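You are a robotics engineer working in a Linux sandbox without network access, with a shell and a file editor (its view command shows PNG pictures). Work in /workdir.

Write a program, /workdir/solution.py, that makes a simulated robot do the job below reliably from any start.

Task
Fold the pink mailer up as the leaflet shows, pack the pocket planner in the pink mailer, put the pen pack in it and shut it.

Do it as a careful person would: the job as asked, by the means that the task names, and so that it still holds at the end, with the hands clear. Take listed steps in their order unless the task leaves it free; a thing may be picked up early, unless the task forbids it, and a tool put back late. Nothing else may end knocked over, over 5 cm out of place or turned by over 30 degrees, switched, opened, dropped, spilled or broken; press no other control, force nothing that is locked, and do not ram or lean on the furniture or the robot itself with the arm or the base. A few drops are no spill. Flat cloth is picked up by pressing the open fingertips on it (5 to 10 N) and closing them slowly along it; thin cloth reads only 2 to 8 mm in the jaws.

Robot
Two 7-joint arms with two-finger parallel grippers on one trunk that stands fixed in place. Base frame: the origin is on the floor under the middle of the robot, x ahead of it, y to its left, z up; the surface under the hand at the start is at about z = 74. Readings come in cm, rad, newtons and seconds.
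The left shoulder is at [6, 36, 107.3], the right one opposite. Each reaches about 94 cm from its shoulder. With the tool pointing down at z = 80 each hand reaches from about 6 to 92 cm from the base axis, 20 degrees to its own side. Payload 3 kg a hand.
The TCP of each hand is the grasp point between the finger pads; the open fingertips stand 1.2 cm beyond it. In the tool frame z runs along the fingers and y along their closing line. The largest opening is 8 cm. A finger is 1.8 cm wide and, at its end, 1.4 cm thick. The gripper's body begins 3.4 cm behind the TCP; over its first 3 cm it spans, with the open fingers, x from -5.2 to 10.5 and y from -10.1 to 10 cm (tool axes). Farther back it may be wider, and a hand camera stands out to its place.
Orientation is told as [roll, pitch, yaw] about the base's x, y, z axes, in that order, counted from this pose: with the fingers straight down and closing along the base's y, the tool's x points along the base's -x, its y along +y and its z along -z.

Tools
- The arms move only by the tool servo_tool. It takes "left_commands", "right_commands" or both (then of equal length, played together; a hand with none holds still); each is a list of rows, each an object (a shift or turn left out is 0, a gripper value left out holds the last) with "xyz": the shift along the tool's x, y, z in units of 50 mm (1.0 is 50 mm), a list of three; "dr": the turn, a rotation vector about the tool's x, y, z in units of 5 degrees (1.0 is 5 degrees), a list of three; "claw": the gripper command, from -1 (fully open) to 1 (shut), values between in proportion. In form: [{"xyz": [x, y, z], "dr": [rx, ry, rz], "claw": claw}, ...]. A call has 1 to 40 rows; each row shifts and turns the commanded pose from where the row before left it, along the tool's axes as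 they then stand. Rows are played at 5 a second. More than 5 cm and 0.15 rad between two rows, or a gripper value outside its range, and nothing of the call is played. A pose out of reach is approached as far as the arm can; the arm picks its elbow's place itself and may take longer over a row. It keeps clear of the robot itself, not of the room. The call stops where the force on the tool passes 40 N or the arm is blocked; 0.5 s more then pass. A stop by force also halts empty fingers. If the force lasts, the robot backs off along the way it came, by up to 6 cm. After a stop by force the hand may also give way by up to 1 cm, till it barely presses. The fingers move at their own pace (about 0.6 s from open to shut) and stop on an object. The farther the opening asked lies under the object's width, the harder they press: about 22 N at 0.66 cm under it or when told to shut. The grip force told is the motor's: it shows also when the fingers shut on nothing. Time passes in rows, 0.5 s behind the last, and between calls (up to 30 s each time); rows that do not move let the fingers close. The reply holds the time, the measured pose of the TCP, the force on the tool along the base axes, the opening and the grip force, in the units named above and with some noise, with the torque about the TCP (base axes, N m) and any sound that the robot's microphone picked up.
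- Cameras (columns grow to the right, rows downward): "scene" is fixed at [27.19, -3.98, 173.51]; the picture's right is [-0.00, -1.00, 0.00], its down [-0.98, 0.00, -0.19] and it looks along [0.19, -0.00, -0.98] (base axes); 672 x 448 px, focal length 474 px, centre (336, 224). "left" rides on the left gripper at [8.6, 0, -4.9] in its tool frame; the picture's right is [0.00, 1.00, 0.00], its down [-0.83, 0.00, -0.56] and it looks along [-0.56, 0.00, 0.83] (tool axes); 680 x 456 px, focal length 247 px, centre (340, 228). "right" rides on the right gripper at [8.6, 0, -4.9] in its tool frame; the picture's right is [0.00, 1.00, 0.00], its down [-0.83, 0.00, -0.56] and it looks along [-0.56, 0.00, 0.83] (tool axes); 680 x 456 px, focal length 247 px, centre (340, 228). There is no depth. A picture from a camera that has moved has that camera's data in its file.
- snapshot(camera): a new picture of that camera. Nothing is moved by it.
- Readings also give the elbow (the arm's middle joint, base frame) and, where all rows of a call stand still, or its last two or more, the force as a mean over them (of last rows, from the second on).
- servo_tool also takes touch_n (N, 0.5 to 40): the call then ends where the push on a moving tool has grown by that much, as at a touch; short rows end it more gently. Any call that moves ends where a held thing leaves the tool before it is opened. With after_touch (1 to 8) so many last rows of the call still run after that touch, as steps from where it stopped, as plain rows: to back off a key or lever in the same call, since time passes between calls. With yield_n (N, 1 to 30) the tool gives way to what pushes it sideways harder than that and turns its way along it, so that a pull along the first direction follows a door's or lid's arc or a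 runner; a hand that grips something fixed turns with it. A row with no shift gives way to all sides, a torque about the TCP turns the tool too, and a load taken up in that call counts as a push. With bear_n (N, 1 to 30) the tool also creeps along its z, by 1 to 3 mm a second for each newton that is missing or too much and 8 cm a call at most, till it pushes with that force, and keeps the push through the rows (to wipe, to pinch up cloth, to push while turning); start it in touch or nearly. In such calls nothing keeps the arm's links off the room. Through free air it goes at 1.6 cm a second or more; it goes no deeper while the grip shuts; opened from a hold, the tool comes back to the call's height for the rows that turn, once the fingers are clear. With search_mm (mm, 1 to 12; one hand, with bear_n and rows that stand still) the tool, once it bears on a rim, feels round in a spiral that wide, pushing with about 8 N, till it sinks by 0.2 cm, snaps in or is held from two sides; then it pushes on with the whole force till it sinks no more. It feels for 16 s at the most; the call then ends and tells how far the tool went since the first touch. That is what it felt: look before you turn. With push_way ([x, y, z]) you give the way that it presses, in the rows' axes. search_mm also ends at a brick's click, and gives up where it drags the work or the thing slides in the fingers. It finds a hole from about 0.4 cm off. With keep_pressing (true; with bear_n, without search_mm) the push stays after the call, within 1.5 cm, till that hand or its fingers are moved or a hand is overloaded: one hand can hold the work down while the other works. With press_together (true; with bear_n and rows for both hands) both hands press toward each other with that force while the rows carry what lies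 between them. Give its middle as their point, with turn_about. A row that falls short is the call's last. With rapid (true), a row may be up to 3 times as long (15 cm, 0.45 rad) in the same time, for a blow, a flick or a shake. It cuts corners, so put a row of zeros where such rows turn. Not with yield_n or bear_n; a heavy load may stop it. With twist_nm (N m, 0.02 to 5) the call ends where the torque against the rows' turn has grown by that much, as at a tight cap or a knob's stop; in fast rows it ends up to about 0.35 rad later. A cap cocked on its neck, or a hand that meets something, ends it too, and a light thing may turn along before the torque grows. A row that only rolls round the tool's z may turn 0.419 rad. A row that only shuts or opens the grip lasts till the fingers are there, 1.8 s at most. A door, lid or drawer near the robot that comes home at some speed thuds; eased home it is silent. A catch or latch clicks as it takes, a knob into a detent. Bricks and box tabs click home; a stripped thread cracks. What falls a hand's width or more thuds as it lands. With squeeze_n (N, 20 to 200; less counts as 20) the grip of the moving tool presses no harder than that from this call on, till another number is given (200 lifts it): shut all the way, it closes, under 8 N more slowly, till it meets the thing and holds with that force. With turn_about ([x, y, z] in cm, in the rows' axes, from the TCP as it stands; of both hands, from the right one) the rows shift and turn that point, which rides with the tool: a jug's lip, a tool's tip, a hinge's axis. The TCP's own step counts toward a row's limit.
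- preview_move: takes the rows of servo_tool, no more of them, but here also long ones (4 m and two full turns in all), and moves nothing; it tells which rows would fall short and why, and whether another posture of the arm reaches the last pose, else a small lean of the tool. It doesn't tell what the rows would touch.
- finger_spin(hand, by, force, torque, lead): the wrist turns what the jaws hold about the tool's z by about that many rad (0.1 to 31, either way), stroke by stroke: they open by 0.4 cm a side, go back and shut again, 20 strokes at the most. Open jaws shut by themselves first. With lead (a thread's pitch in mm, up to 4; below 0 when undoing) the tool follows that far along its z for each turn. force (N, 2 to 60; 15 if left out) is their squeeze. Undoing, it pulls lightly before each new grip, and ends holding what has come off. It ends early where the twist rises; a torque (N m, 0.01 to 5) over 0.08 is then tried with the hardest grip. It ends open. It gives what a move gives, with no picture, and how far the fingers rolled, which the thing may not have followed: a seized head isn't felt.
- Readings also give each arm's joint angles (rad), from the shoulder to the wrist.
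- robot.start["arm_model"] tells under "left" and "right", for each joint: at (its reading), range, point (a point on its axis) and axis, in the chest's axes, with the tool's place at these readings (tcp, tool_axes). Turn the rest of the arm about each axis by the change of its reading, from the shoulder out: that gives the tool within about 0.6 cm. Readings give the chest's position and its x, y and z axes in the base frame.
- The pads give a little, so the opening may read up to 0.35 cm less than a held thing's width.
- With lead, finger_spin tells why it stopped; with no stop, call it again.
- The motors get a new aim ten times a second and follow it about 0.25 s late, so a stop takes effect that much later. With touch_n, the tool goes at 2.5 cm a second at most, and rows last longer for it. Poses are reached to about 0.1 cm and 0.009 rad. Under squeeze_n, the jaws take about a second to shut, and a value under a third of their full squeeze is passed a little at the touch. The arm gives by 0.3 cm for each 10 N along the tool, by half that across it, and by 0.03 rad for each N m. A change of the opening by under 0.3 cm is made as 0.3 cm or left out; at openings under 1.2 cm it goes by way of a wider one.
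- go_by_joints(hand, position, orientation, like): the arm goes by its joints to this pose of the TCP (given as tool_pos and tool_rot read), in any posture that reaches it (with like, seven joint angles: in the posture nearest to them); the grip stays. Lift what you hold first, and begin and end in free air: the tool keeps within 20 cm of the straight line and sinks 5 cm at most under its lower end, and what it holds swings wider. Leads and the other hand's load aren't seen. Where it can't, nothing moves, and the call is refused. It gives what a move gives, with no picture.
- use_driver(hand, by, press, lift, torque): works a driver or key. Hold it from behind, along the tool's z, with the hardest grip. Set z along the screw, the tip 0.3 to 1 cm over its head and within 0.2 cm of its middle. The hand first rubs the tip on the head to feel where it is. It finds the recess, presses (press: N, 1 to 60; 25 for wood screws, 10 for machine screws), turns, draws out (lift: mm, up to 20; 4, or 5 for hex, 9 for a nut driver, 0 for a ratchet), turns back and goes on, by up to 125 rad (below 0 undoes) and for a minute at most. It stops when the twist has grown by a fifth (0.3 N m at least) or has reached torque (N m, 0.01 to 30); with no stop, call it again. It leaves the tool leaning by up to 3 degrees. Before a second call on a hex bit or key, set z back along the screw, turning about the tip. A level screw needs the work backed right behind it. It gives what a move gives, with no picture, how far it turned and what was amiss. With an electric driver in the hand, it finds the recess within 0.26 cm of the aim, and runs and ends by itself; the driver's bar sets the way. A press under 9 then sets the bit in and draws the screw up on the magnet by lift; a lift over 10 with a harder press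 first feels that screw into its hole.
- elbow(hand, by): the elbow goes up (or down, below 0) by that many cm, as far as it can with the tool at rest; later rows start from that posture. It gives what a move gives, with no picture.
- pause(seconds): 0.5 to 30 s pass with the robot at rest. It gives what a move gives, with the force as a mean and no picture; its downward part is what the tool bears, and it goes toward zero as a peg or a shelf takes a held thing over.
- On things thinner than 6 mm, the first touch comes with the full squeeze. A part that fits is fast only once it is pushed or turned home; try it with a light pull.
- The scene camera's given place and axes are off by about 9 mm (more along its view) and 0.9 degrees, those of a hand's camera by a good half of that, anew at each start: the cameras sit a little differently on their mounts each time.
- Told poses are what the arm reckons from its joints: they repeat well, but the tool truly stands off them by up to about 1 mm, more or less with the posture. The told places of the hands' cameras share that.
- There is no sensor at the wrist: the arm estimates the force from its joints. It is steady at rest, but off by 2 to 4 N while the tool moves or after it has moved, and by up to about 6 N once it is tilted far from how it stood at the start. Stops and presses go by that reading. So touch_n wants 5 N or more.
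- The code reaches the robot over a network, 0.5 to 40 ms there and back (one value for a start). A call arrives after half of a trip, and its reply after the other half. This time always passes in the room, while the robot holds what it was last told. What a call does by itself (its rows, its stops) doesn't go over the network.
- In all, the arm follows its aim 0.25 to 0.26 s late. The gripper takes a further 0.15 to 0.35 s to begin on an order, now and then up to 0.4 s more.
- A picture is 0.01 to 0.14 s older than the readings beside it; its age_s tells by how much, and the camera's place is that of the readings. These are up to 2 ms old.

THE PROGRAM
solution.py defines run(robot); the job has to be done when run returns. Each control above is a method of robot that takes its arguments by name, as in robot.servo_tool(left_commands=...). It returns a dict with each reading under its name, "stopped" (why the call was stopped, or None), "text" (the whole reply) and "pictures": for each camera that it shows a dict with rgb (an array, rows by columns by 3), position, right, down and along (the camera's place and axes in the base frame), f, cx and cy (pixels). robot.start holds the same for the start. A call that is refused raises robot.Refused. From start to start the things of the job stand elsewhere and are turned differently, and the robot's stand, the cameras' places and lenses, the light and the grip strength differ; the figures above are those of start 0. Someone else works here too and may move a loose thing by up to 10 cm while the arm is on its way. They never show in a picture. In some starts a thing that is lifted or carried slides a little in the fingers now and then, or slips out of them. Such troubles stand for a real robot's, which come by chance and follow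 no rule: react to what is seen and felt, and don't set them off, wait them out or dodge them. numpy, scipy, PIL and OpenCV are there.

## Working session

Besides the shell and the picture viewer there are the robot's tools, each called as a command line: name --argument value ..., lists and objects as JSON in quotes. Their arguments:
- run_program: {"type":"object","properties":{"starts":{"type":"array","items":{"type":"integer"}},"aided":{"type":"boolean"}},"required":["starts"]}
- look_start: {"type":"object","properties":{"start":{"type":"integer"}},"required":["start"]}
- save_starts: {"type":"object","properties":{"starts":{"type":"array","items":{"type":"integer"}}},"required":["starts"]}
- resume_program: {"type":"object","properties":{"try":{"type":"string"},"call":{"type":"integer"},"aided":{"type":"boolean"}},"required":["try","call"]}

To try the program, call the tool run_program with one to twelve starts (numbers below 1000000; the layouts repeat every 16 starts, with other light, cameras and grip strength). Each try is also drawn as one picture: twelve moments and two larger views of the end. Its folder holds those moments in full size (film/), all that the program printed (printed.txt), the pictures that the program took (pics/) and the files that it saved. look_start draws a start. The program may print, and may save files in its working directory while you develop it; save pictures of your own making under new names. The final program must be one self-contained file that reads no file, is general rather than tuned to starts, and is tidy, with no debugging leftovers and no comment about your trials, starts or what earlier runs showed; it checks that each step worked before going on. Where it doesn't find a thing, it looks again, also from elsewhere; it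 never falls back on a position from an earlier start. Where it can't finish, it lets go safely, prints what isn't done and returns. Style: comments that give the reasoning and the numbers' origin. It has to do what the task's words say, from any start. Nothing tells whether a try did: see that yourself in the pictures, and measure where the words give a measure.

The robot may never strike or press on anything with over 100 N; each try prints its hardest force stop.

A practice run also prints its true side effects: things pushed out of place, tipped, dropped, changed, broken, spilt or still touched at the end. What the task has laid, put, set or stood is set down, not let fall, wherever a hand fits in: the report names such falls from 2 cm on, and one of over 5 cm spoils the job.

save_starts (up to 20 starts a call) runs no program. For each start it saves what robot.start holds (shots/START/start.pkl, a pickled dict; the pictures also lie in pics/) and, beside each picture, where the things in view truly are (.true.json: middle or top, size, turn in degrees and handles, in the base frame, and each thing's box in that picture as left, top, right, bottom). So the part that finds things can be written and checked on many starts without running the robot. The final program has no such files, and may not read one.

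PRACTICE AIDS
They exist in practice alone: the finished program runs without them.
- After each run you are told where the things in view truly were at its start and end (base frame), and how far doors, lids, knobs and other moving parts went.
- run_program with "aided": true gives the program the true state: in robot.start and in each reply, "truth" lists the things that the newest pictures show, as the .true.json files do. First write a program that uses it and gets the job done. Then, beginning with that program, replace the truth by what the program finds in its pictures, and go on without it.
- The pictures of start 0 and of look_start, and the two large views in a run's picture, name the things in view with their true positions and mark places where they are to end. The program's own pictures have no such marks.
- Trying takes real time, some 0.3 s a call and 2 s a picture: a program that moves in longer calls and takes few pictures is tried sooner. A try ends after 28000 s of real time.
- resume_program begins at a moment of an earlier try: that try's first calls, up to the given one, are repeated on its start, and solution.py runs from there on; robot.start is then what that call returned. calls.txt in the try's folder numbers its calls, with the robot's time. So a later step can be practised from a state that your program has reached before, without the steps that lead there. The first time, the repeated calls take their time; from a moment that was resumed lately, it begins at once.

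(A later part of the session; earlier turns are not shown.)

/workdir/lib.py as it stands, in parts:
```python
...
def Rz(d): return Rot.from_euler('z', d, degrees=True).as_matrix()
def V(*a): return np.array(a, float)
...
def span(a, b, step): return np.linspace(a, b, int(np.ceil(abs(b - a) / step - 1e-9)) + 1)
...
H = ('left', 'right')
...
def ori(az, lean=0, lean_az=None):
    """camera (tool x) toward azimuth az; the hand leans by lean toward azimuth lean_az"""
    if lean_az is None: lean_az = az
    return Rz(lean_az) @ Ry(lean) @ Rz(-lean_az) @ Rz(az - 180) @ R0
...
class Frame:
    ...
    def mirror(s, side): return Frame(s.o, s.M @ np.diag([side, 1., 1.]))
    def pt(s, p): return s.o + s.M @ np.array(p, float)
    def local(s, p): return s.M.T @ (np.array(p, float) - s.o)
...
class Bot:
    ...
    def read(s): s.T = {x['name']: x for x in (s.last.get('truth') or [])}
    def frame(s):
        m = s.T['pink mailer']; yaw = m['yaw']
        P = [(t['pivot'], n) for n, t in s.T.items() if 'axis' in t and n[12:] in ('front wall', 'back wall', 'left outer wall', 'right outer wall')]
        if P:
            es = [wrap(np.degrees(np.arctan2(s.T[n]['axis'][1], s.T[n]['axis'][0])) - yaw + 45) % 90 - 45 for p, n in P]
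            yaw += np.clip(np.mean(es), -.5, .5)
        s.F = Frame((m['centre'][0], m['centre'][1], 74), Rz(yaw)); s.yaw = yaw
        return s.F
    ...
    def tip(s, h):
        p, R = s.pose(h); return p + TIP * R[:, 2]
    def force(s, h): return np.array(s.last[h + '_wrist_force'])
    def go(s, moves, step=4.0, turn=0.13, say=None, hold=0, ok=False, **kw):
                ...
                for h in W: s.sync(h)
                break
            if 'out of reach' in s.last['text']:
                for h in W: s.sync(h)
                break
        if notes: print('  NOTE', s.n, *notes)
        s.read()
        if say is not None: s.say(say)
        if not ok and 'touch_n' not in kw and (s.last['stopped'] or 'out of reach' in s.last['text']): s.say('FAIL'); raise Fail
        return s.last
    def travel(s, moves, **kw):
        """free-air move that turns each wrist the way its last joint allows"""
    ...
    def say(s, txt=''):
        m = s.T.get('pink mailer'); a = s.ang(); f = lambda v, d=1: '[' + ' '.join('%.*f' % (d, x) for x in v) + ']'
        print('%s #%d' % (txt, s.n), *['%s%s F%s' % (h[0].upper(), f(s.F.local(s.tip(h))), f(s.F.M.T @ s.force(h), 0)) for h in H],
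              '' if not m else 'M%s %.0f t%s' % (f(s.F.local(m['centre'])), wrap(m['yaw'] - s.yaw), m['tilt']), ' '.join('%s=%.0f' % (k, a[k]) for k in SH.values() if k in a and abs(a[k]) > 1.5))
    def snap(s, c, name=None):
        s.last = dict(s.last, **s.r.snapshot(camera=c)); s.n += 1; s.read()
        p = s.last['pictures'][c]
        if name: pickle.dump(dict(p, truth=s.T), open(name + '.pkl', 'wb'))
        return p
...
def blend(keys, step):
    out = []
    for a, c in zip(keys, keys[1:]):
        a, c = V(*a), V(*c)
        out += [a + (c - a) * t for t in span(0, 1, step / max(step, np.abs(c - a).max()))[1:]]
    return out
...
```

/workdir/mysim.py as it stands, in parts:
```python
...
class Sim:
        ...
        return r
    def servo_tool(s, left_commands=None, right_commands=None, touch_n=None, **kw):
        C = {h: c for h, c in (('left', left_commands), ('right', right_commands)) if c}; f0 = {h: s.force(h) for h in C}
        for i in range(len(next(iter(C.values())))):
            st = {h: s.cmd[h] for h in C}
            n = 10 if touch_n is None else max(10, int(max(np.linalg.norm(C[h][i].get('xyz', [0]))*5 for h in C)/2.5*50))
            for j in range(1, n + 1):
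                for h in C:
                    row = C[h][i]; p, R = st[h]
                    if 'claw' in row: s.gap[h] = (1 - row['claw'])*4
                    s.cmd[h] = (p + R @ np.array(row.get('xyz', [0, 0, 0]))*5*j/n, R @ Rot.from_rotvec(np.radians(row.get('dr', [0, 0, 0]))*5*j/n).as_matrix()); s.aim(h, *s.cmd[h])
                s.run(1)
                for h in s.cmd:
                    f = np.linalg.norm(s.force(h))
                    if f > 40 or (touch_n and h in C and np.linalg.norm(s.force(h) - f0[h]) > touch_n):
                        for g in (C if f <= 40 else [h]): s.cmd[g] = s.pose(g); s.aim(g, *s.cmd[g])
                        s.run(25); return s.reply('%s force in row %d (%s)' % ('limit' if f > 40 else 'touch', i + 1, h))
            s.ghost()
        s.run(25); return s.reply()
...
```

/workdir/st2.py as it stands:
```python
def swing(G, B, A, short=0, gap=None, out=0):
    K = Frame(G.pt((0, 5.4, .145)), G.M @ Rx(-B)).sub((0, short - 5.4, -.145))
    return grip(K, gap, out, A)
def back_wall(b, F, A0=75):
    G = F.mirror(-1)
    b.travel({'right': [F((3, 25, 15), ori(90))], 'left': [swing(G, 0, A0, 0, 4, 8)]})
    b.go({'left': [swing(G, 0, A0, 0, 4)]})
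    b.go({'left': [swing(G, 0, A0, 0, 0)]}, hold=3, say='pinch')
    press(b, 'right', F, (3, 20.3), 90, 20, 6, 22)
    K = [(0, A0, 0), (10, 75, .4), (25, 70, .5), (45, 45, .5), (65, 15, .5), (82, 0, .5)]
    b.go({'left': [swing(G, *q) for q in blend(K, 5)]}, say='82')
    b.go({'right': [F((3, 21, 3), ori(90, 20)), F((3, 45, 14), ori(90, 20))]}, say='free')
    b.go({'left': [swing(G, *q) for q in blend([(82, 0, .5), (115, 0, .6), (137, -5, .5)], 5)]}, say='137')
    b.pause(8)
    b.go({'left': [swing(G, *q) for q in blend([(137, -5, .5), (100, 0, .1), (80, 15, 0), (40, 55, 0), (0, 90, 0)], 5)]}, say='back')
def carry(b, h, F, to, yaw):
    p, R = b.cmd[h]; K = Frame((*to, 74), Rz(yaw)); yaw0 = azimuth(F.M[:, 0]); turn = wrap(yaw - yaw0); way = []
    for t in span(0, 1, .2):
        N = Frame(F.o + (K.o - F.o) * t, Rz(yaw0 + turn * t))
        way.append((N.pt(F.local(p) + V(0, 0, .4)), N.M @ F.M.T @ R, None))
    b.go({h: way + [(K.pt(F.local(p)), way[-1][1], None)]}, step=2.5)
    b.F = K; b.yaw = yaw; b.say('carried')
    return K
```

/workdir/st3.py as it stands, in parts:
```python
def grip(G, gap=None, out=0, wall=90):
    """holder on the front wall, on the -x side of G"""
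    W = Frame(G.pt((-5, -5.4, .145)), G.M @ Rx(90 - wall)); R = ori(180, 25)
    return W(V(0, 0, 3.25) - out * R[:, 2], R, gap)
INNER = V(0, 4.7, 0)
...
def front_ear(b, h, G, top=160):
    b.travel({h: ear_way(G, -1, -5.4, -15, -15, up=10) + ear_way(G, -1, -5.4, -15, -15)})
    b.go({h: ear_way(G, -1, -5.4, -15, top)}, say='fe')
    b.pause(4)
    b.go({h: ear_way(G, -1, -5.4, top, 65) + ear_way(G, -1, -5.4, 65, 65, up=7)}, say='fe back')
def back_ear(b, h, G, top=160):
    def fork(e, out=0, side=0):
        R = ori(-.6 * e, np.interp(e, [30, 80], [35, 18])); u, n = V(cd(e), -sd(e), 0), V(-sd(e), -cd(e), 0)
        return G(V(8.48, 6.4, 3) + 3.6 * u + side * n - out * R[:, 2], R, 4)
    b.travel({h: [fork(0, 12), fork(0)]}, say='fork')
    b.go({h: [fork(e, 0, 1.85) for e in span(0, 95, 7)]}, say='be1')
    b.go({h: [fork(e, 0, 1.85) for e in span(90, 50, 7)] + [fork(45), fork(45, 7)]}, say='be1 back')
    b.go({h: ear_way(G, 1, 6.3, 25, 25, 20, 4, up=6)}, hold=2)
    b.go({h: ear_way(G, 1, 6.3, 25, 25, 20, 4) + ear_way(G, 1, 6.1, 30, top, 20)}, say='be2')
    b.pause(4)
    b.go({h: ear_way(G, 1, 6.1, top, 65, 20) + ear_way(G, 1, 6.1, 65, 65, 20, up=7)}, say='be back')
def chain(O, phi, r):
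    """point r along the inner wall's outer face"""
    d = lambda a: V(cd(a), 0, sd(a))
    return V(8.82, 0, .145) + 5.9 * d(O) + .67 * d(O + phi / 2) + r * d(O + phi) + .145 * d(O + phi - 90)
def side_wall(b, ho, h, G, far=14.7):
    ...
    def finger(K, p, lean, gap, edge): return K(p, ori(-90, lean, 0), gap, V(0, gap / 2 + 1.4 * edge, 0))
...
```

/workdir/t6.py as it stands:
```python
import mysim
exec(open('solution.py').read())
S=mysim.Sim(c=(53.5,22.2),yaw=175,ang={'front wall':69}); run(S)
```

```bash
cd /workdir; python - <<'E'
s=open('st2.py').read()
s=s.replace("return grip(K, gap, out, A)","return grip(K, gap, out, A, 0)").replace("(82, 0, .5)","(85, -4, .6)").replace("say='82'","say='85'")
s+='''def handover(b, to, G):
    """hand 'to' takes the front wall on the -x side of G; the other lets go"""
    other = H[to == 'left']
    b.travel({to: [grip(G, 2.5, 16), grip(G, 2.5)]})
    b.go({to: [grip(G, 0)]}, hold=2)
    p, R = b.cmd[other]
    b.go({other: [(p, R, 2.5)]}, hold=1)
    b.go({other: [(p - 6 * R[:, 2], R, None), (G.pt((18, -5, 16)), R, None)]}, say='handed')
'''
open('st2.py','w').write(s)
s=open('st3.py').read()
s=s.replace("out=0, wall=90):","out=0, wall=90, lean=25):").replace("R = ori(180, 25)","R = ori(180, lean)")
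open('st3.py','w').write(s)
E
cat > e18.py <<'E'
def main(b):
    F = b.frame()
    back_wall(b, F)
    F = carry(b, 'left', F, (55, 15), 90); G = F.mirror(1)
    handover(b, 'right', G)
    back_ear(b, 'left', G); front_ear(b, 'left', G); b.snap('left')
    side_wall(b, 'right', 'left', G)
    b.snap('left'); b.say('end')
E
cat lib.py st1.py st2.py st3.py e18.py > solution.py
python t6.py | cut -c1-200 | head -32
```

```text
pinch #3 L[5.0 -6.2 3.3] F[-0 -0 1] R[3.0 25.0 15.0] F[0 -0 -0] M[-0.0 0.0 0.1] 0 t0 F=75
85 #6 L[5.0 3.9 14.1] F[0 -3 15] R[3.0 20.4 0.6] F[-0 3 23] M[0.0 5.0 5.5] 0 t84 F=-3 B=84
free #7 L[5.0 3.9 14.0] F[0 -3 13] R[3.0 45.0 14.0] F[0 0 0] M[0.0 5.0 5.5] 0 t84 F=-3 B=84
137 #8 L[5.0 15.2 10.3] F[0 3 18] R[3.0 45.0 14.0] F[0 0 0] M[-0.0 9.1 4.4] -0 t132 F=8 B=129 L=3
back #10 L[5.0 -5.4 3.4] F[0 -1 1] R[3.0 45.0 14.0] F[0 -0 0] M[-0.0 0.0 0.3] -0 t2 F=88 B=75
carried #11 L[5.0 -5.4 3.4] F[0 -1 1] R[-37.4 8.4 14.0] F[0 0 0] M[-0.0 0.0 0.3] 0 t2 F=88 B=75
  NOTE 12  WARN {arms -2.1}
  NOTE 13  WARN {arms -2.1}
  NOTE 14  WARN {arms -2.1}
  NOTE 15  WARN {arms -2.5}
handed #15 L[18.0 -5.0 14.8] F[0 0 0] R[-5.0 -5.4 3.4] F[-0 -0 1] M[-0.0 0.0 0.4] 0 t2 F=88 B=75
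fork #16 L[12.1 6.4 3.0] F[-0 0 -0] R[-5.0 -5.4 3.4] F[0 -0 1] M[-0.0 0.0 0.4] 0 t2 F=88 B=75
  NOTE 17 touch {left body|right front ear  8.4} WARN {arms -1.0, hands 1.2}
be1 #17 L[6.4 3.0 3.1] F[3 -1 2] R[-5.1 -5.4 3.4] F[-3 1 1] M[-0.1 0.1 0.4] 1 t2 F=87 B=74 rb=115
  NOTE 18  WARN {arms -0.7, hands 1.6}
be1 back #18 L[14.1 2.3 9.1] F[0 -0 0] R[-5.0 -5.4 3.4] F[-0 0 1] M[-0.0 0.0 0.4] 0 t2 F=87 B=75 rb=62
  NOTE 20 touch {left mid1|right back ear  3.9} WARN {arms 0.8}
be2 #20 L[10.2 3.7 2.6] F[2 -1 1] R[-5.0 -5.4 3.4] F[-2 -0 1] M[-0.1 0.1 0.4] 1 t3 F=87 B=70 rb=153
  NOTE 22 touch {left mid1|right back ear  2.8} WARN {arms 0.8}
be back #22 L[15.8 3.2 9.6] F[0 0 0] R[-5.0 -5.4 3.4] F[0 -0 1] M[-0.0 0.0 0.4] 0 t3 F=87 B=74 rb=90
  NOTE 24 touch {left mid1|right front ear  3.4}
fe #24 L[10.2 -3.0 2.6] F[1 1 1] R[-5.0 -5.4 3.4] F[-1 -2 -0] M[-0.0 -0.0 0.4] -0 t3 F=87 B=75 rf=161 rb=90
  NOTE 26 touch {left mid1|right front ear  3.8}
fe back #26 L[15.8 -2.5 9.6] F[0 -0 0] R[-5.0 -5.4 3.4] F[-0 -0 1] M[-0.0 0.0 0.4] 0 t3 F=87 B=75 rf=96 rb=90
  NOTE 28  WARN {left j7 0.0}
rolled #28 L[24.4 -0.0 9.2] F[0 0 -0] R[-5.6 -5.4 4.8] F[0 -1 1] M[-0.2 -0.0 2.4] 0 t9 F=86 B=75 rf=96 rb=90 lT=4 lI=2 rO=-2
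  NOTE 29  WARN {left j7 0.0}
under #29 L[21.0 -0.0 2.0] F[-0 -0 -0] R[-5.6 -5.4 4.8] F[0 -1 1] M[-0.2 -0.0 2.4] 0 t9 F=86 B=75 rf=96 rb=90 lT=4 lI=2 rO=-2
  NOTE 30 touch {left mid1|right inner wall  3.2}
raised #30 L[10.3 0.0 10.5] F[1 1 0] R[-5.0 -5.4 3.4] F[-0 -1 1] M[-0.0 -0.0 0.5] 0 t3 F=87 B=75 rf=96 rb=90 rO=67 rT=28 rI=22
level #31 L[8.9 0.0 6.7] F[1 0 1] R[-5.0 -5.4 3.4] F[-1 -1 0] M[-0.1 -0.0 0.5] 0 t3 F=86 B=74 rf=96 rb=90 rO=78 rT=58 rI=46
  NOTE 32  WARN {hands 1.7}
```

```bash
cd /workdir; sed -i 's/return grip(K, gap, out, A, 0)/return grip(K, gap, out, A, 13)/' st2.py; sed -i 's/np.interp(e, \[30, 80\], \[35, 18\])/np.interp(e, [25, 65], [35, 17])/; s/V(8.48, 6.4, 3) + 3.6/V(8.48, 6.4, 3.2) + 3.6/; s/span(0, 95, 7)\]/span(0, 85, 7)]/; s/span(90, 50, 7)\]/span(80, 50, 7)]/' st3.py
cat lib.py st1.py st2.py st3.py e18.py > solution.py
python t6.py | cut -c1-200 | grep NOTE | head -22
```

```text
  NOTE 20 touch {left mid1|right back ear  5.6}
  NOTE 22 touch {left mid1|right back ear  2.7}
  NOTE 24 touch {left mid1|right front ear  5.8}
  NOTE 26 touch {left mid1|right front ear  4.4}
  NOTE 30 touch {left mid1|right inner wall  2.8}
  NOTE 32  WARN {hands 1.7}
  NOTE 33  WARN {hands 1.7}
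  NOTE 34  WARN {hands 1.8}
```

resume_program --try "038_start1" --call 37 --aided true

```text
start 1: the program ran to its end; ended at 105 s after 6 calls; force stops 0; side effects: order box front is still touched; order box lid is still touched; picture: runs/041_start1/film.png
truly, at the start (base frame, cm): pink mailer middle [54.0, 7.7, 74.1], turned 6.0 degrees; pocket planner middle [54.4, -24.8, 75.2], turned -108.0 degrees; pink mailer inside top [54.0, 8.1, 74.3], turned 6.0 degrees; pen pack middle [63.6, -28.1, 75.2], turned -113.0 degrees; pink mailer back wall middle [53.1, 16.1, 74.1], turned to -0.0 degrees (shut 90.0, open 0.0); pink mailer lid middle [52.2, 24.2, 74.1], turned to -0.0 degrees (shut 90.0, open 0.0); pink mailer left back ear middle [42.3, 14.7, 74.1], turned to 0.0 degrees (shut 90.0, open 0.0); pink mailer right back ear middle [63.9, 17.1, 74.1], turned to 0.0 degrees (shut 90.0, open 0.0); pink mailer left lid wing middle [42.4, 23.2, 74.1], turned to 0.0 degrees (shut 90.0, open 0.0); pink mailer right lid wing middle [62.0, 25.3, 74.1], turned to 0.0 degrees (shut 90.0, open 0.0); pink mailer left outer wall middle [42.3, 6.4, 74.1], turned to -0.0 degrees (shut 90.0, open 0.0); pink mailer tuck flap middle [51.3, 32.0, 74.1], turned to -0.0 degrees (shut 90.0, open 0.0); pink mailer right outer wall middle [65.8, 9.1, 74.1], turned to -0.0 degrees (shut 90.0, open 0.0); pink mailer left wall top middle [39.0, 6.1, 74.1], turned to 0.0 degrees (shut 90.0, open 0.0); pink mailer front wall middle [54.9, -0.5, 74.1], turned to 0.0 degrees (shut 90.0, open 0.0); pink mailer right wall top middle [69.0, 9.4, 74.1], turned to 0.0 degrees (shut 90.0, open 0.0)
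truly, at the end (base frame, cm): pink mailer middle [53.2, 17.9, 79.4], turned 174.0 degrees; pink mailer inside top [53.1, 17.7, 79.1], turned 174.0 degrees; pink mailer tuck flap middle [51.2, -2.1, 74.2], turned to 0.4 degrees (shut 90.0, open 0.0); pink mailer lid middle [52.0, 5.7, 74.1], turned to -0.1 degrees (shut 90.0, open 0.0); pink mailer front wall middle [53.3, 19.1, 87.6], turned to 11.5 degrees (shut 90.0, open 0.0); pink mailer right front ear middle [42.5, 20.1, 87.5], turned to 0.1 degrees (shut 90.0, open 0.0); pink mailer right lid wing middle [42.1, 6.6, 74.2], turned to 0.4 degrees (shut 90.0, open 0.0); pink mailer right outer wall middle [41.4, 19.0, 79.4], turned to 2.2 degrees (shut 90.0, open 0.0); pink mailer back wall middle [52.8, 13.8, 74.1], turned to 77.9 degrees (shut 90.0, open 0.0); pink mailer left lid wing middle [61.8, 4.6, 74.2], turned to 0.6 degrees (shut 90.0, open 0.0); pink mailer right wall top middle [38.1, 19.2, 79.5], turned to 0.2 degrees (shut 90.0, open 0.0); pink mailer right back ear middle [42.0, 15.0, 74.2], turned to 0.3 degrees (shut 90.0, open 0.0); pink mailer left front ear middle [64.1, 18.0, 87.5], turned to 0.1 degrees (shut 90.0, open 0.0); pink mailer right inner wall middle [34.9, 19.3, 79.5], turned to -0.0 degrees (shut 90.0, open 0.0); pink mailer left back ear middle [63.6, 12.9, 74.2], turned to 0.1 degrees (shut 90.0, open 0.0); pink mailer left outer wall middle [64.9, 16.7, 79.4], turned to 1.2 degrees (shut 90.0, open 0.0)
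truly, parts that move: pink mailer back wall turns from 90 (shut) to 0 (open) degrees: -0 at the start, -0 to 77.9 on the way, 77.9 at the end; pink mailer lid turns from 90 (shut) to 0 (open) degrees: -0 at the start, -0.1 to -0 on the way, -0.1 at the end; pink mailer left back ear turns from 90 (shut) to 0 (open) degrees: 0 at the start, 0 to 0.1 on the way, 0.1 at the end; pink mailer right back ear turns from 90 (shut) to 0 (open) degrees: 0 at the start, 0 to 0.3 on the way, 0.3 at the end; pink mailer left lid wing turns from 90 (shut) to 0 (open) degrees: 0 at the start, 0 to 0.6 on the way, 0.6 at the end; pink mailer right lid wing turns from 90 (shut) to 0 (open) degrees: 0 at the start, 0 to 0.4 on the way, 0.4 at the end; pink mailer left outer wall turns from 90 (shut) to 0 (open) degrees: -0 at the start, -0 to 1.2 on the way, 1.2 at the end; pink mailer tuck flap turns from 90 (shut) to 0 (open) degrees: -0 at the start, -0 to 0.4 on the way, 0.4 at the end
pinch #3 L[5.0 -6.3 3.4] F[0 -0 1] R[3.0 25.0 15.0] F[2 1 0] M[0.0 -0.1 0.2] -0 t0 F=75
  NOTE 6 left hand out of reach, approached as far as the arm can: row 20 (row 20: the arm would meet the other arm; short by 0.3 cm and 0.0 rad)
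85 #6 L[5.0 3.3 14.0] F[9 -11 26] R[2.9 20.3 0.6] F[3 3 22] M[-0.0 4.2 5.4] -0 t77 F=13 B=78 rO=2
FAIL #6 L[5.0 3.3 14.0] F[9 -11 26] R[2.9 20.3 0.6] F[3 3 22] M[-0.0 4.2 5.4] -0 t77 F=13 B=78 rO=2
```

```bash
cd /workdir; python - <<'E'
s=open('st2.py').read()
s=s.replace("(65, 15, .5), (85, -4, .6)]","(60, 20, .4), (72, 5, .4)]").replace("[(85, -4, .6), (115, 0, .6), (137, -5, .5)]","[(72, 5, .4), (90, 0, .4), (115, 0, .4), (137, -5, .4)]").replace("(137, -5, .5)","(137, -5, .4)").replace("say='85'","say='72'")
open('st2.py','w').write(s)
s=open('lib.py').read()
s=s.replace("s.say('FAIL');","s.say('FAIL'); print([s.last[h + '_joint angles'] for h in H]);")
open('lib.py','w').write(s)
E
cat lib.py st1.py st2.py st3.py e18.py > solution.py
```

```text
(no output)
```

resume_program --try "038_start1" --call 37 --aided true

```text
start 1: the program ran to its end; ended at 200 s after 38 calls; force stops 0; side effects: order box front is still touched; picture: runs/042_start1/film.png
truly, at the start (base frame, cm): pink mailer middle [54.0, 7.7, 74.1], turned 6.0 degrees; pocket planner middle [54.4, -24.8, 75.2], turned -108.0 degrees; pink mailer inside top [54.0, 8.1, 74.3], turned 6.0 degrees; pen pack middle [63.6, -28.1, 75.2], turned -113.0 degrees; pink mailer back wall middle [53.1, 16.1, 74.1], turned to -0.0 degrees (shut 90.0, open 0.0); pink mailer lid middle [52.2, 24.2, 74.1], turned to -0.0 degrees (shut 90.0, open 0.0); pink mailer left back ear middle [42.3, 14.7, 74.1], turned to 0.0 degrees (shut 90.0, open 0.0); pink mailer right back ear middle [63.9, 17.1, 74.1], turned to 0.0 degrees (shut 90.0, open 0.0); pink mailer left lid wing middle [42.4, 23.2, 74.1], turned to 0.0 degrees (shut 90.0, open 0.0); pink mailer right lid wing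 middle [62.0, 25.3, 74.1], turned to 0.0 degrees (shut 90.0, open 0.0); pink mailer left outer wall middle [42.3, 6.4, 74.1], turned to -0.0 degrees (shut 90.0, open 0.0); pink mailer tuck flap middle [51.3, 32.0, 74.1], turned to -0.0 degrees (shut 90.0, open 0.0); pink mailer right outer wall middle [65.8, 9.1, 74.1], turned to -0.0 degrees (shut 90.0, open 0.0); pink mailer left wall top middle [39.0, 6.1, 74.1], turned to 0.0 degrees (shut 90.0, open 0.0); pink mailer front wall middle [54.9, -0.5, 74.1], turned to 0.0 degrees (shut 90.0, open 0.0); pink mailer right wall top middle [69.0, 9.4, 74.1], turned to 0.0 degrees (shut 90.0, open 0.0)
truly, at the end (base frame, cm): pink mailer middle [55.0, 15.0, 74.2], turned 90.0 degrees; pink mailer inside top [54.6, 15.0, 74.3], turned 90.0 degrees; pink mailer right inner wall middle [55.0, 24.5, 80.3], turned to 56.9 degrees (shut 90.0, open 0.0); pink mailer left front ear middle [60.4, 4.1, 77.0], turned to 0.0 degrees (shut 90.0, open 0.0); pink mailer front wall middle [60.4, 15.0, 77.1], turned to 89.5 degrees (shut 90.0, open 0.0); pink mailer right wall top middle [55.0, 27.4, 79.1], turned to 55.4 degrees (shut 90.0, open 0.0); pink mailer right front ear middle [58.1, 23.5, 77.0], turned to 88.8 degrees (shut 90.0, open 0.0); pink mailer right outer wall middle [55.0, 25.7, 76.5], turned to 51.1 degrees (shut 90.0, open 0.0); pink mailer left outer wall middle [54.9, 3.2, 74.2], turned to 0.6 degrees (shut 90.0, open 0.0); pink mailer left wall top middle [54.9, -0.1, 74.2], turned to 1.2 degrees (shut 90.0, open 0.0); pink mailer right back ear middle [47.1, 25.9, 75.4], turned to 0.1 degrees (shut 90.0, open 0.0); pink mailer left inner wall middle [54.9, -3.3, 74.4], turned to 1.2 degrees (shut 90.0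, open 0.0); pink mailer left back ear middle [47.0, 4.2, 75.3], turned to 0.6 degrees (shut 90.0, open 0.0); pink mailer back wall middle [46.9, 15.0, 75.4], turned to 24.9 degrees (shut 90.0, open 0.0); pink mailer right lid wing middle [39.5, 24.9, 78.9], turned to 0.3 degrees (shut 90.0, open 0.0); pink mailer lid middle [39.5, 15.0, 78.8], turned to -0.3 degrees (shut 90.0, open 0.0)
truly, parts that move: pink mailer back wall turns from 90 (shut) to 0 (open) degrees: -0 at the start, -0 to 69.3 on the way, 24.9 at the end; pink mailer lid turns from 90 (shut) to 0 (open) degrees: -0 at the start, -0.3 to 0.4 on the way, -0.3 at the end; pink mailer left back ear turns from 90 (shut) to 0 (open) degrees: 0 at the start, 0 to 0.6 on the way, 0.6 at the end; pink mailer right back ear turns from 90 (shut) to 0 (open) degrees: 0 at the start, 0 to 0.1 on the way, 0.1 at the end; pink mailer left lid wing turns from 90 (shut) to 0 (open) degrees: 0 at the start, 0 to 0.6 on the way, 0.6 at the end; pink mailer right lid wing turns from 90 (shut) to 0 (open) degrees: 0 at the start, 0 to 0.4 on the way, 0.3 at the end; pink mailer left outer wall turns from 90 (shut) to 0 (open) degrees: -0 at the start, -0 to 2.7 on the way, 0.6 at the end; pink mailer tuck flap turns from 90 (shut) to 0 (open) degrees: -0 at the start, -0 to 0.5 on the way, 0.5 at the end
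 M[0.1 3.4 5.2] -0 t69 F=11 B=69 rO=2
free #7 L[5.1 1.5 13.2] F[-0 -1 -1] R[3.1 45.0 14.1] F[0 0 -1] M[0.1 6.2 6.3] -0 t42 F=36 B=34
137 #8 L[5.0 15.1 9.5] F[-2 -3 2] R[3.1 44.9 14.1] F[0 0 -1] M[0.0 17.0 3.6] -0 t39 F=93 B=39
back #10 L[5.0 -5.4 3.6] F[-2 -1 2] R[3.1 44.9 14.1] F[-1 0 -0] M[0.0 -0.1 0.1] -0 t0 F=90 B=26
carried #11 L[5.0 -5.4 3.6] F[2 0 6] R[-37.3 8.9 14.1] F[1 -0 -0] M[0.1 0.1 0.1] 0 t0 F=90 B=26
handed #15 L[17.7 -5.0 14.9] F[-1 1 -2] R[-5.0 -5.5 3.4] F[0 -1 -1] M[0.0 0.0 0.2] 0 t0 F=90 B=26
fork #16 L[12.2 6.4 3.1] F[-0 0 -2] R[-5.0 -5.5 3.4] F[1 -0 -1] M[0.1 0.0 0.2] 0 t0 F=90 B=26
be1 #17 L[7.0 2.6 3.2] F[-1 -0 1] R[-5.1 -5.5 3.5] F[1 -0 -0] M[0.0 -0.1 0.2] 0 t0 F=90 B=26
be1 back #18 L[13.8 2.5 9.5] F[-1 1 -0] R[-5.0 -5.5 3.4] F[1 -1 -0] M[0.0 0.0 0.2] 0 t0 F=90 B=25
be2 #20 L[10.2 3.6 2.5] F[-1 -0 -1] R[-5.0 -5.5 3.5] F[0 0 -1] M[0.0 0.0 0.2] 0 t0 F=89 B=25
be back #22 L[15.8 3.2 9.5] F[-2 1 -2] R[-5.0 -5.5 3.5] F[0 1 -1] M[0.0 0.0 0.2] 0 t0 F=89 B=25
fe #24 L[10.2 -3.0 2.6] F[-0 1 1] R[-5.0 -5.5 3.5] F[-1 -1 0] M[0.0 0.0 0.2] 0 t0 F=89 B=26 rf=160
fe back #26 L[15.8 -2.6 9.6] F[-0 -1 1] R[-5.0 -5.5 3.5] F[-0 0 -0] M[0.0 0.0 0.2] 0 t0 F=89 B=26 rf=93
rolled #28 L[24.3 -0.1 9.2] F[1 -0 -2] R[-5.6 -5.5 4.7] F[-0 -1 -0] M[-0.1 -0.0 2.0] 0 t8 F=88 B=25 rf=93 lO=3 lT=3 lI=2
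under #29 L[21.0 -0.1 2.1] F[1 1 -2] R[-5.6 -5.4 4.7] F[-0 -0 -1] M[-0.1 -0.0 2.0] 0 t8 F=88 B=25 rf=93 lO=3 lT=3 lI=2
raised #30 L[10.3 -0.1 10.5] F[-0 1 0] R[-5.0 -5.4 3.4] F[-0 -0 -0] M[-0.0 0.1 0.2] 0 t0 F=90 B=25 rf=93 rO=85 rT=6 rI=6
level #31 L[8.8 -0.1 6.7] F[0 -0 1] R[-5.0 -5.4 3.4] F[-0 -0 -0] M[-0.0 0.1 0.2] 0 t0 F=90 B=25 rf=93 rO=90 rT=76 rI=10
30 #32 L[7.6 -0.0 4.5] F[-1 -2 2] R[-5.0 -5.4 3.4] F[-1 1 -0] M[-0.0 0.1 0.2] 0 t0 F=90 B=25 rf=93 rO=90 rT=100 rI=16
60 #33 L[7.9 -0.0 2.7] F[-2 2 1] R[-5.0 -5.4 3.4] F[1 2 -1] M[0.1 0.0 0.1] 0 t0 F=90 B=25 rf=92 rO=90 rT=100 rI=48
75 #34 L[8.0 -0.1 2.3] F[-4 -0 4] R[-5.0 -5.4 3.4] F[3 -0 -2] M[0.1 0.0 0.1] -1 t0 F=90 B=25 rf=90 rO=89 rT=99 rI=61
pinch #35 L[8.2 -0.1 2.4] F[-5 1 9] R[-4.9 -5.4 3.4] F[3 -1 -2] M[0.2 0.0 0.1] -1 t0 F=90 B=25 rf=89 rO=89 rT=83 rI=83
open #36 L[8.3 -0.2 2.5] F[-1 -1 -1] R[-5.0 -5.4 3.4] F[1 -0 -1] M[0.0 0.0 0.2] 0 t0 F=90 B=25 rf=89 rO=88 rT=72 rI=89
up #37 L[8.5 -0.0 9.9] F[-1 -1 -1] R[-5.1 -5.4 3.4] F[-1 -1 -0] M[0.0 0.0 0.2] 0 t0 F=90 B=25 rf=89 rO=51 rT=55 rI=57
end #38 L[8.5 -0.0 9.9] F[-1 -1 -1] R[-5.1 -5.4 3.4] F[-1 -1 -0] M[0.0 0.0 0.2] 0 t0 F=90 B=25 rf=89 rO=51 rT=55 rI=57
```

```bash
cd /workdir; ls runs/042_start1/pics runs/042_start1/film; head -3 runs/042_start1/printed.txt; tail -40 runs/042_start1/calls.txt | cut -d' ' -f1,2,4 | sed 's/servo_tool//' | tr '\n' ';'
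```

```text
runs/042_start1/film:
00_94s.png
01_100s.png
02_105s.png
03_119s.png
04_129s.png
05_137s.png
06_146s.png
07_158s.png
08_169s.png
09_189s.png
10_200s.png
11_200s.png

runs/042_start1/pics:
051_left.json
051_left.png
087_left.json
087_left.png
101_left.json
101_left.png
pinch #3 L[5.0 -6.3 3.4] F[1 -0 4] R[3.0 25.0 15.0] F[2 0 0] M[0.0 -0.1 0.1] -0 t0 F=75
72 #6 L[5.0 1.1 13.6] F[3 -11 15] R[2.9 20.4 0.6] F[4 2 23] M[0.1 3.4 5.2] -0 t69 F=11 B=69 rO=2
free #7 L[5.1 1.5 13.2] F[-0 -1 -1] R[3.1 45.0 14.1] F[0 0 -1] M[0.1 6.2 6.3] -0 t42 F=36 B=34
36 93.8 ;37 93.8 snapshot;38 95.1 ;39 96.1 ;40 98.0 ;41 99.5 ;42 101.0 ;43 105.2 ;44 107.5 ;45 110.8 ;46 119.3 pause;47 125.5 ;48 129.4 ;49 133.3 ;50 134.8 ;51 136.6 ;52 138.3 ;53 140.0 ;54 143.3 ;55 145.7 ;56 148.4 ;57 153.1 ;58 157.6 pause;59 161.5 ;60 163.2 ;61 168.8 ;62 173.3 pause;63 177.1 ;64 177.2 snapshot;65 179.4 ;66 182.9 ;67 186.2 ;68 189.5 ;69 192.3 ;70 193.8 ;71 194.7 ;72 196.2 ;73 198.9 ;74 199.8 ;75 199.9 snapshot;
```

View /workdir/runs/042_start1/film.png

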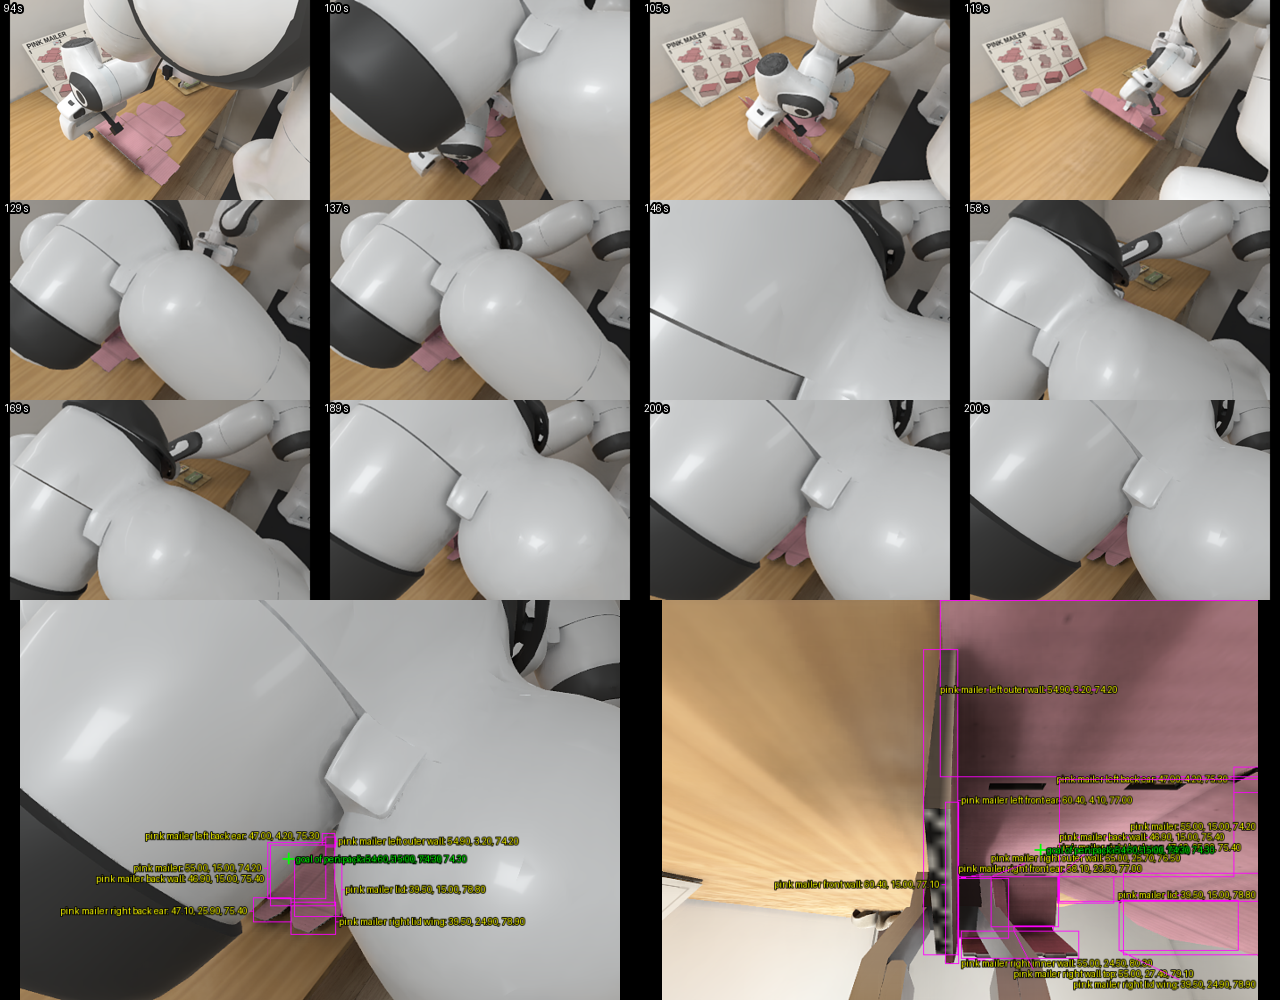

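```bash
cd /workdir; python - <<'E'
s=open('lib.py').read()
s=s.replace("'%s%s F%s' % (h[0].upper(), f(s.F.local(s.tip(h))), f(s.F.M.T @ s.force(h), 0))","'%s%s F%s g%.2f' % (h[0].upper(), f(s.F.local(s.tip(h))), f(s.F.M.T @ s.force(h), 0), s.last[h + '_finger_gap'])")
open('lib.py','w').write(s)
E
cat > e19.py <<'E'
def main(b):
    F = b.F = Frame((55, 15, 74), Rz(90)); b.yaw = 90; G = F; h = 'left'
    b.say()
    for x, z, g in ((8, 2.9, 3), (8.3, 2.9, 2), (8.4, 3, 1.3), (8.48, 3.1, 0), (8.48, 3.3, 0), (8.48, 2.7, 0), (8.48, 2.4, 0), (8.48, 2.4, 3), (8.48, 10, 3)):
        b.go({h: [G((x, 0, z), ori(-90), g)]}, hold=3, say='')
    b.snap(h)
E
cat lib.py st1.py st2.py st3.py e19.py > solution.py
```

```text
(no output)
```

resume_program --try "042_start1" --call 70 --aided true

```text
start 1: the program ran to its end; ended at 207 s after 10 calls; force stops 0; side effects: order box front is still touched; picture: runs/043_start1/film.png
truly, at the start (base frame, cm): pink mailer middle [54.0, 7.7, 74.1], turned 6.0 degrees; pocket planner middle [54.4, -24.8, 75.2], turned -108.0 degrees; pink mailer inside top [54.0, 8.1, 74.3], turned 6.0 degrees; pen pack middle [63.6, -28.1, 75.2], turned -113.0 degrees; pink mailer back wall middle [53.1, 16.1, 74.1], turned to -0.0 degrees (shut 90.0, open 0.0); pink mailer lid middle [52.2, 24.2, 74.1], turned to -0.0 degrees (shut 90.0, open 0.0); pink mailer left back ear middle [42.3, 14.7, 74.1], turned to 0.0 degrees (shut 90.0, open 0.0); pink mailer right back ear middle [63.9, 17.1, 74.1], turned to 0.0 degrees (shut 90.0, open 0.0); pink mailer left lid wing middle [42.4, 23.2, 74.1], turned to 0.0 degrees (shut 90.0, open 0.0); pink mailer right lid wing middle [62.0, 25.3, 74.1], turned to 0.0 degrees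 (shut 90.0, open 0.0); pink mailer left outer wall middle [42.3, 6.4, 74.1], turned to -0.0 degrees (shut 90.0, open 0.0); pink mailer tuck flap middle [51.3, 32.0, 74.1], turned to -0.0 degrees (shut 90.0, open 0.0); pink mailer right outer wall middle [65.8, 9.1, 74.1], turned to -0.0 degrees (shut 90.0, open 0.0); pink mailer left wall top middle [39.0, 6.1, 74.1], turned to 0.0 degrees (shut 90.0, open 0.0); pink mailer front wall middle [54.9, -0.5, 74.1], turned to 0.0 degrees (shut 90.0, open 0.0); pink mailer right wall top middle [69.0, 9.4, 74.1], turned to 0.0 degrees (shut 90.0, open 0.0)
truly, at the end (base frame, cm): pink mailer middle [55.0, 15.0, 74.2], turned 90.0 degrees; pink mailer inside top [54.6, 15.0, 74.3], turned 90.0 degrees; pink mailer right wall top middle [55.0, 23.5, 80.1], turned to 77.2 degrees (shut 90.0, open 0.0); pink mailer left front ear middle [60.4, 4.1, 77.0], turned to 0.0 degrees (shut 90.0, open 0.0); pink mailer front wall middle [60.4, 15.0, 77.1], turned to 89.5 degrees (shut 90.0, open 0.0); pink mailer right inner wall middle [55.0, 23.1, 77.3], turned to 101.9 degrees (shut 90.0, open 0.0); pink mailer right outer wall middle [55.0, 23.8, 77.1], turned to 89.6 degrees (shut 90.0, open 0.0); pink mailer right front ear middle [58.0, 23.5, 77.0], turned to 89.5 degrees (shut 90.0, open 0.0); pink mailer left outer wall middle [54.9, 3.2, 74.2], turned to 0.7 degrees (shut 90.0, open 0.0); pink mailer left wall top middle [54.9, -0.1, 74.2], turned to 1.2 degrees (shut 90.0, open 0.0); pink mailer right back ear middle [47.1, 25.9, 75.3], turned to 0.1 degrees (shut 90.0, open 0.0); pink mailer left inner wall middle [54.9, -3.3, 74.4], turned to 1.2 degrees (shut 90.0, open 0.0); pink mailer left back ear middle [47.0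, 4.2, 75.3], turned to 0.6 degrees (shut 90.0, open 0.0); pink mailer back wall middle [46.9, 15.0, 75.4], turned to 24.9 degrees (shut 90.0, open 0.0); pink mailer right lid wing middle [39.4, 24.9, 78.8], turned to 0.3 degrees (shut 90.0, open 0.0); pink mailer lid middle [39.4, 15.1, 78.8], turned to -0.3 degrees (shut 90.0, open 0.0)
truly, parts that move: pink mailer back wall turns from 90 (shut) to 0 (open) degrees: -0 at the start, -0 to 69.3 on the way, 24.9 at the end; pink mailer lid turns from 90 (shut) to 0 (open) degrees: -0 at the start, -0.3 to 0.4 on the way, -0.3 at the end; pink mailer left back ear turns from 90 (shut) to 0 (open) degrees: 0 at the start, 0 to 0.6 on the way, 0.6 at the end; pink mailer right back ear turns from 90 (shut) to 0 (open) degrees: 0 at the start, 0 to 0.1 on the way, 0.1 at the end; pink mailer left lid wing turns from 90 (shut) to 0 (open) degrees: 0 at the start, 0 to 0.6 on the way, 0.6 at the end; pink mailer right lid wing turns from 90 (shut) to 0 (open) degrees: 0 at the start, 0 to 0.4 on the way, 0.3 at the end; pink mailer left outer wall turns from 90 (shut) to 0 (open) degrees: -0 at the start, -0 to 2.7 on the way, 0.7 at the end; pink mailer tuck flap turns from 90 (shut) to 0 (open) degrees: -0 at the start, -0 to 0.5 on the way, 0.5 at the end
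 #0 L[7.9 0.0 2.7] F[-2 2 1] g3.97 R[-5.0 -5.4 3.4] F[1 2 -1] g0.27 M[0.1 0.0 0.1] 0 t0 F=90 B=25 rf=92 rO=90 rT=100 rI=48
 #1 L[8.0 -0.0 2.9] F[-3 1 -2] g3.00 R[-5.0 -5.4 3.4] F[1 0 -1] g0.27 M[0.1 0.0 0.2] -1 t0 F=90 B=25 rf=91 rO=90 rT=99 rI=55
 #2 L[8.2 -0.0 2.9] F[-6 -1 -1] g2.14 R[-4.9 -5.3 3.4] F[4 0 -1] g0.27 M[0.3 0.0 0.2] -1 t0 F=90 B=25 rf=89 rO=89 rT=98 rI=63
 #3 L[8.3 -0.0 3.1] F[-5 -0 2] g1.78 R[-4.9 -5.4 3.4] F[4 -0 -2] g0.27 M[0.2 0.0 0.2] -1 t0 F=90 B=25 rf=89 rO=89 rT=86 rI=79
 #4 L[8.5 -0.0 3.2] F[-1 1 2] g0.90 R[-5.1 -5.5 3.4] F[1 -1 -2] g0.27 M[0.0 -0.1 0.1] 0 t0 F=90 B=25 rf=90 rO=90 rT=70 rI=110
 #5 L[8.5 -0.0 3.2] F[-3 1 -0] g0.90 R[-5.0 -5.4 3.4] F[2 1 -0] g0.27 M[0.1 0.0 0.2] -1 t0 F=90 B=25 rf=90 rO=90 rT=70 rI=110
 #6 L[8.5 -0.0 3.2] F[0 4 12] g0.90 R[-5.1 -5.4 3.4] F[2 -1 -2] g0.27 M[0.0 0.0 0.1] -1 t0 F=90 B=25 rf=90 rO=90 rT=70 rI=110
 #7 L[8.5 -0.1 3.2] F[-0 4 20] g0.90 R[-5.1 -5.4 3.4] F[2 -1 -2] g0.27 M[0.0 0.0 0.1] -1 t0 F=90 B=25 rf=90 rO=90 rT=71 rI=109
 #8 L[8.5 -0.0 3.2] F[-0 1 -1] g3.00 R[-5.1 -5.4 3.4] F[1 1 -1] g0.27 M[0.0 0.0 0.2] 0 t0 F=90 B=25 rf=90 rO=90 rT=77 rI=102
 #9 L[8.5 0.0 9.9] F[-0 -0 0] g3.00 R[-5.1 -5.4 3.4] F[1 1 -0] g0.27 M[0.0 0.0 0.2] 0 t0 F=90 B=25 rf=90 rO=90 rT=77 rI=102
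```

```bash
cd /workdir; ls runs/043_start1/pics runs/043_start1/film; cat runs/043_start1/calls.txt | tail -12 | tr '\n' ';'; python -c "
import cv2,glob
f=sorted(glob.glob('runs/043_start1/pics/*.png'))[-1]; cv2.imwrite('v/a.png',cv2.resize(cv2.imread(f),None,fx=1.5,fy=1.5))"
```

```text
runs/043_start1/film:
00_94s.png
01_100s.png
02_105s.png
03_119s.png
04_129s.png
05_137s.png
06_146s.png
07_158s.png
08_169s.png
09_189s.png
10_200s.png
11_207s.png

runs/043_start1/pics:
107_left.json
107_left.png
69 192.3 s servo_tool;70 193.8 s servo_tool;71 195.1 s servo_tool;72 196.4 s servo_tool;73 198.2 s servo_tool;74 199.6 s servo_tool;75 200.9 s servo_tool;76 202.2 s servo_tool;77 203.5 s servo_tool;78 205.7 s servo_tool;79 207.2 s servo_tool;80 207.3 s snapshot;
```

View /workdir/v/a.png

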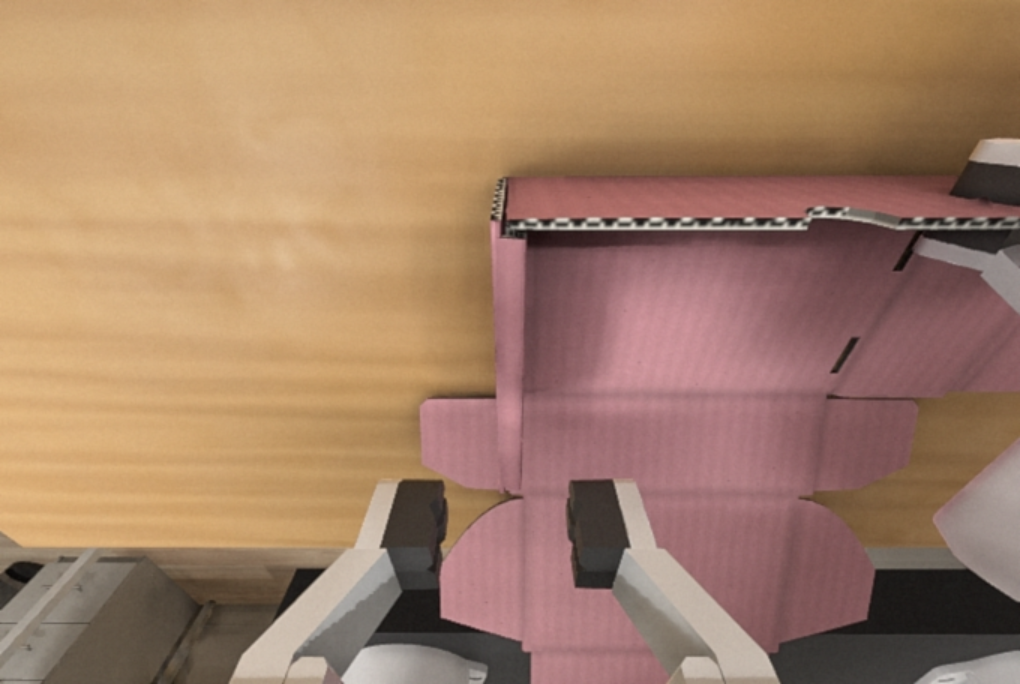

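```bash
cd /workdir; python - <<'E'
s=open('st2.py').read()
s=s.replace("return grip(K, gap, out, A, 13)","return grip(K, gap, out, A, 13, 2.5)")
s=s.replace("(10, 75, .4), (25, 70, .5), (45, 45, .5), (60, 20, .4), (72, 5, .4)]","(10, 75, .3), (25, 70, .35), (45, 45, .3), (65, 10, .25), (95, -20, .25)]")
s=s.replace("[(72, 5, .4), (90, 0, .4), (115, 0, .4), (137, -5, .4)]","[(95, -20, .25), (115, -10, .3), (137, -5, .35)]").replace("(137, -5, .4)","(137, -5, .35)").replace("say='72'","say='95'")
s=s.replace("(3, 20.3), 90, 20","(1, 20.7), 90, 25").replace("F((3, 21, 3), ori(90, 20)), F((3, 45, 14), ori(90, 20))","F((1, 21.5, 3), ori(90, 25)), F((1, 45, 14), ori(90, 20))")
open('st2.py','w').write(s)
s=open('st3.py').read()
s=s.replace("wall=90, lean=25):","wall=90, lean=25, z=3.25):").replace("W(V(0, 0, 3.25) -","W(V(0, 0, z) -")
i=s.index("    way = []\n    for beta")
s=s[:i]+'''    way = []
    for beta in span(0, 60, 7.5):
        p = chain(90, 90 + beta, np.interp(beta, [0, 30, 60], [3.4, 4.2, 3.7]))
        way.append(finger(G, p, 0, np.interp(beta, [0, 45, 60], [7, 10.3 - p[0], 9.8 - p[0]]) if beta > 0 else 7, 0))
    b.go({h: way[:5]}, step=.5, say='30'); b.go({h: way[5:]}, step=.5, say='60')
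    b.go({h: [G((x, 0, z), ori(-90), g) for x, z, g in blend([(7.9, 2.8, 3.6), (8.4, 3, 1.3)], .5)]}, say='near')
    b.go({h: [G((8.48, 0, 3.1), ori(-90), 0)]}, hold=3, say='pinch'); print(b.last.keys(), b.last['text'][-300:])
    b.go({h: [G((8.48, 0, 3.1), ori(-90), 3)]}, hold=3, say='open')
    b.go({h: [G((8.48, 0, 10), ori(-90), 3)]}, say='up')
'''
open('st3.py','w').write(s)
E
cat lib.py st1.py st2.py st3.py e18.py > solution.py
```

```text
(no output)
```

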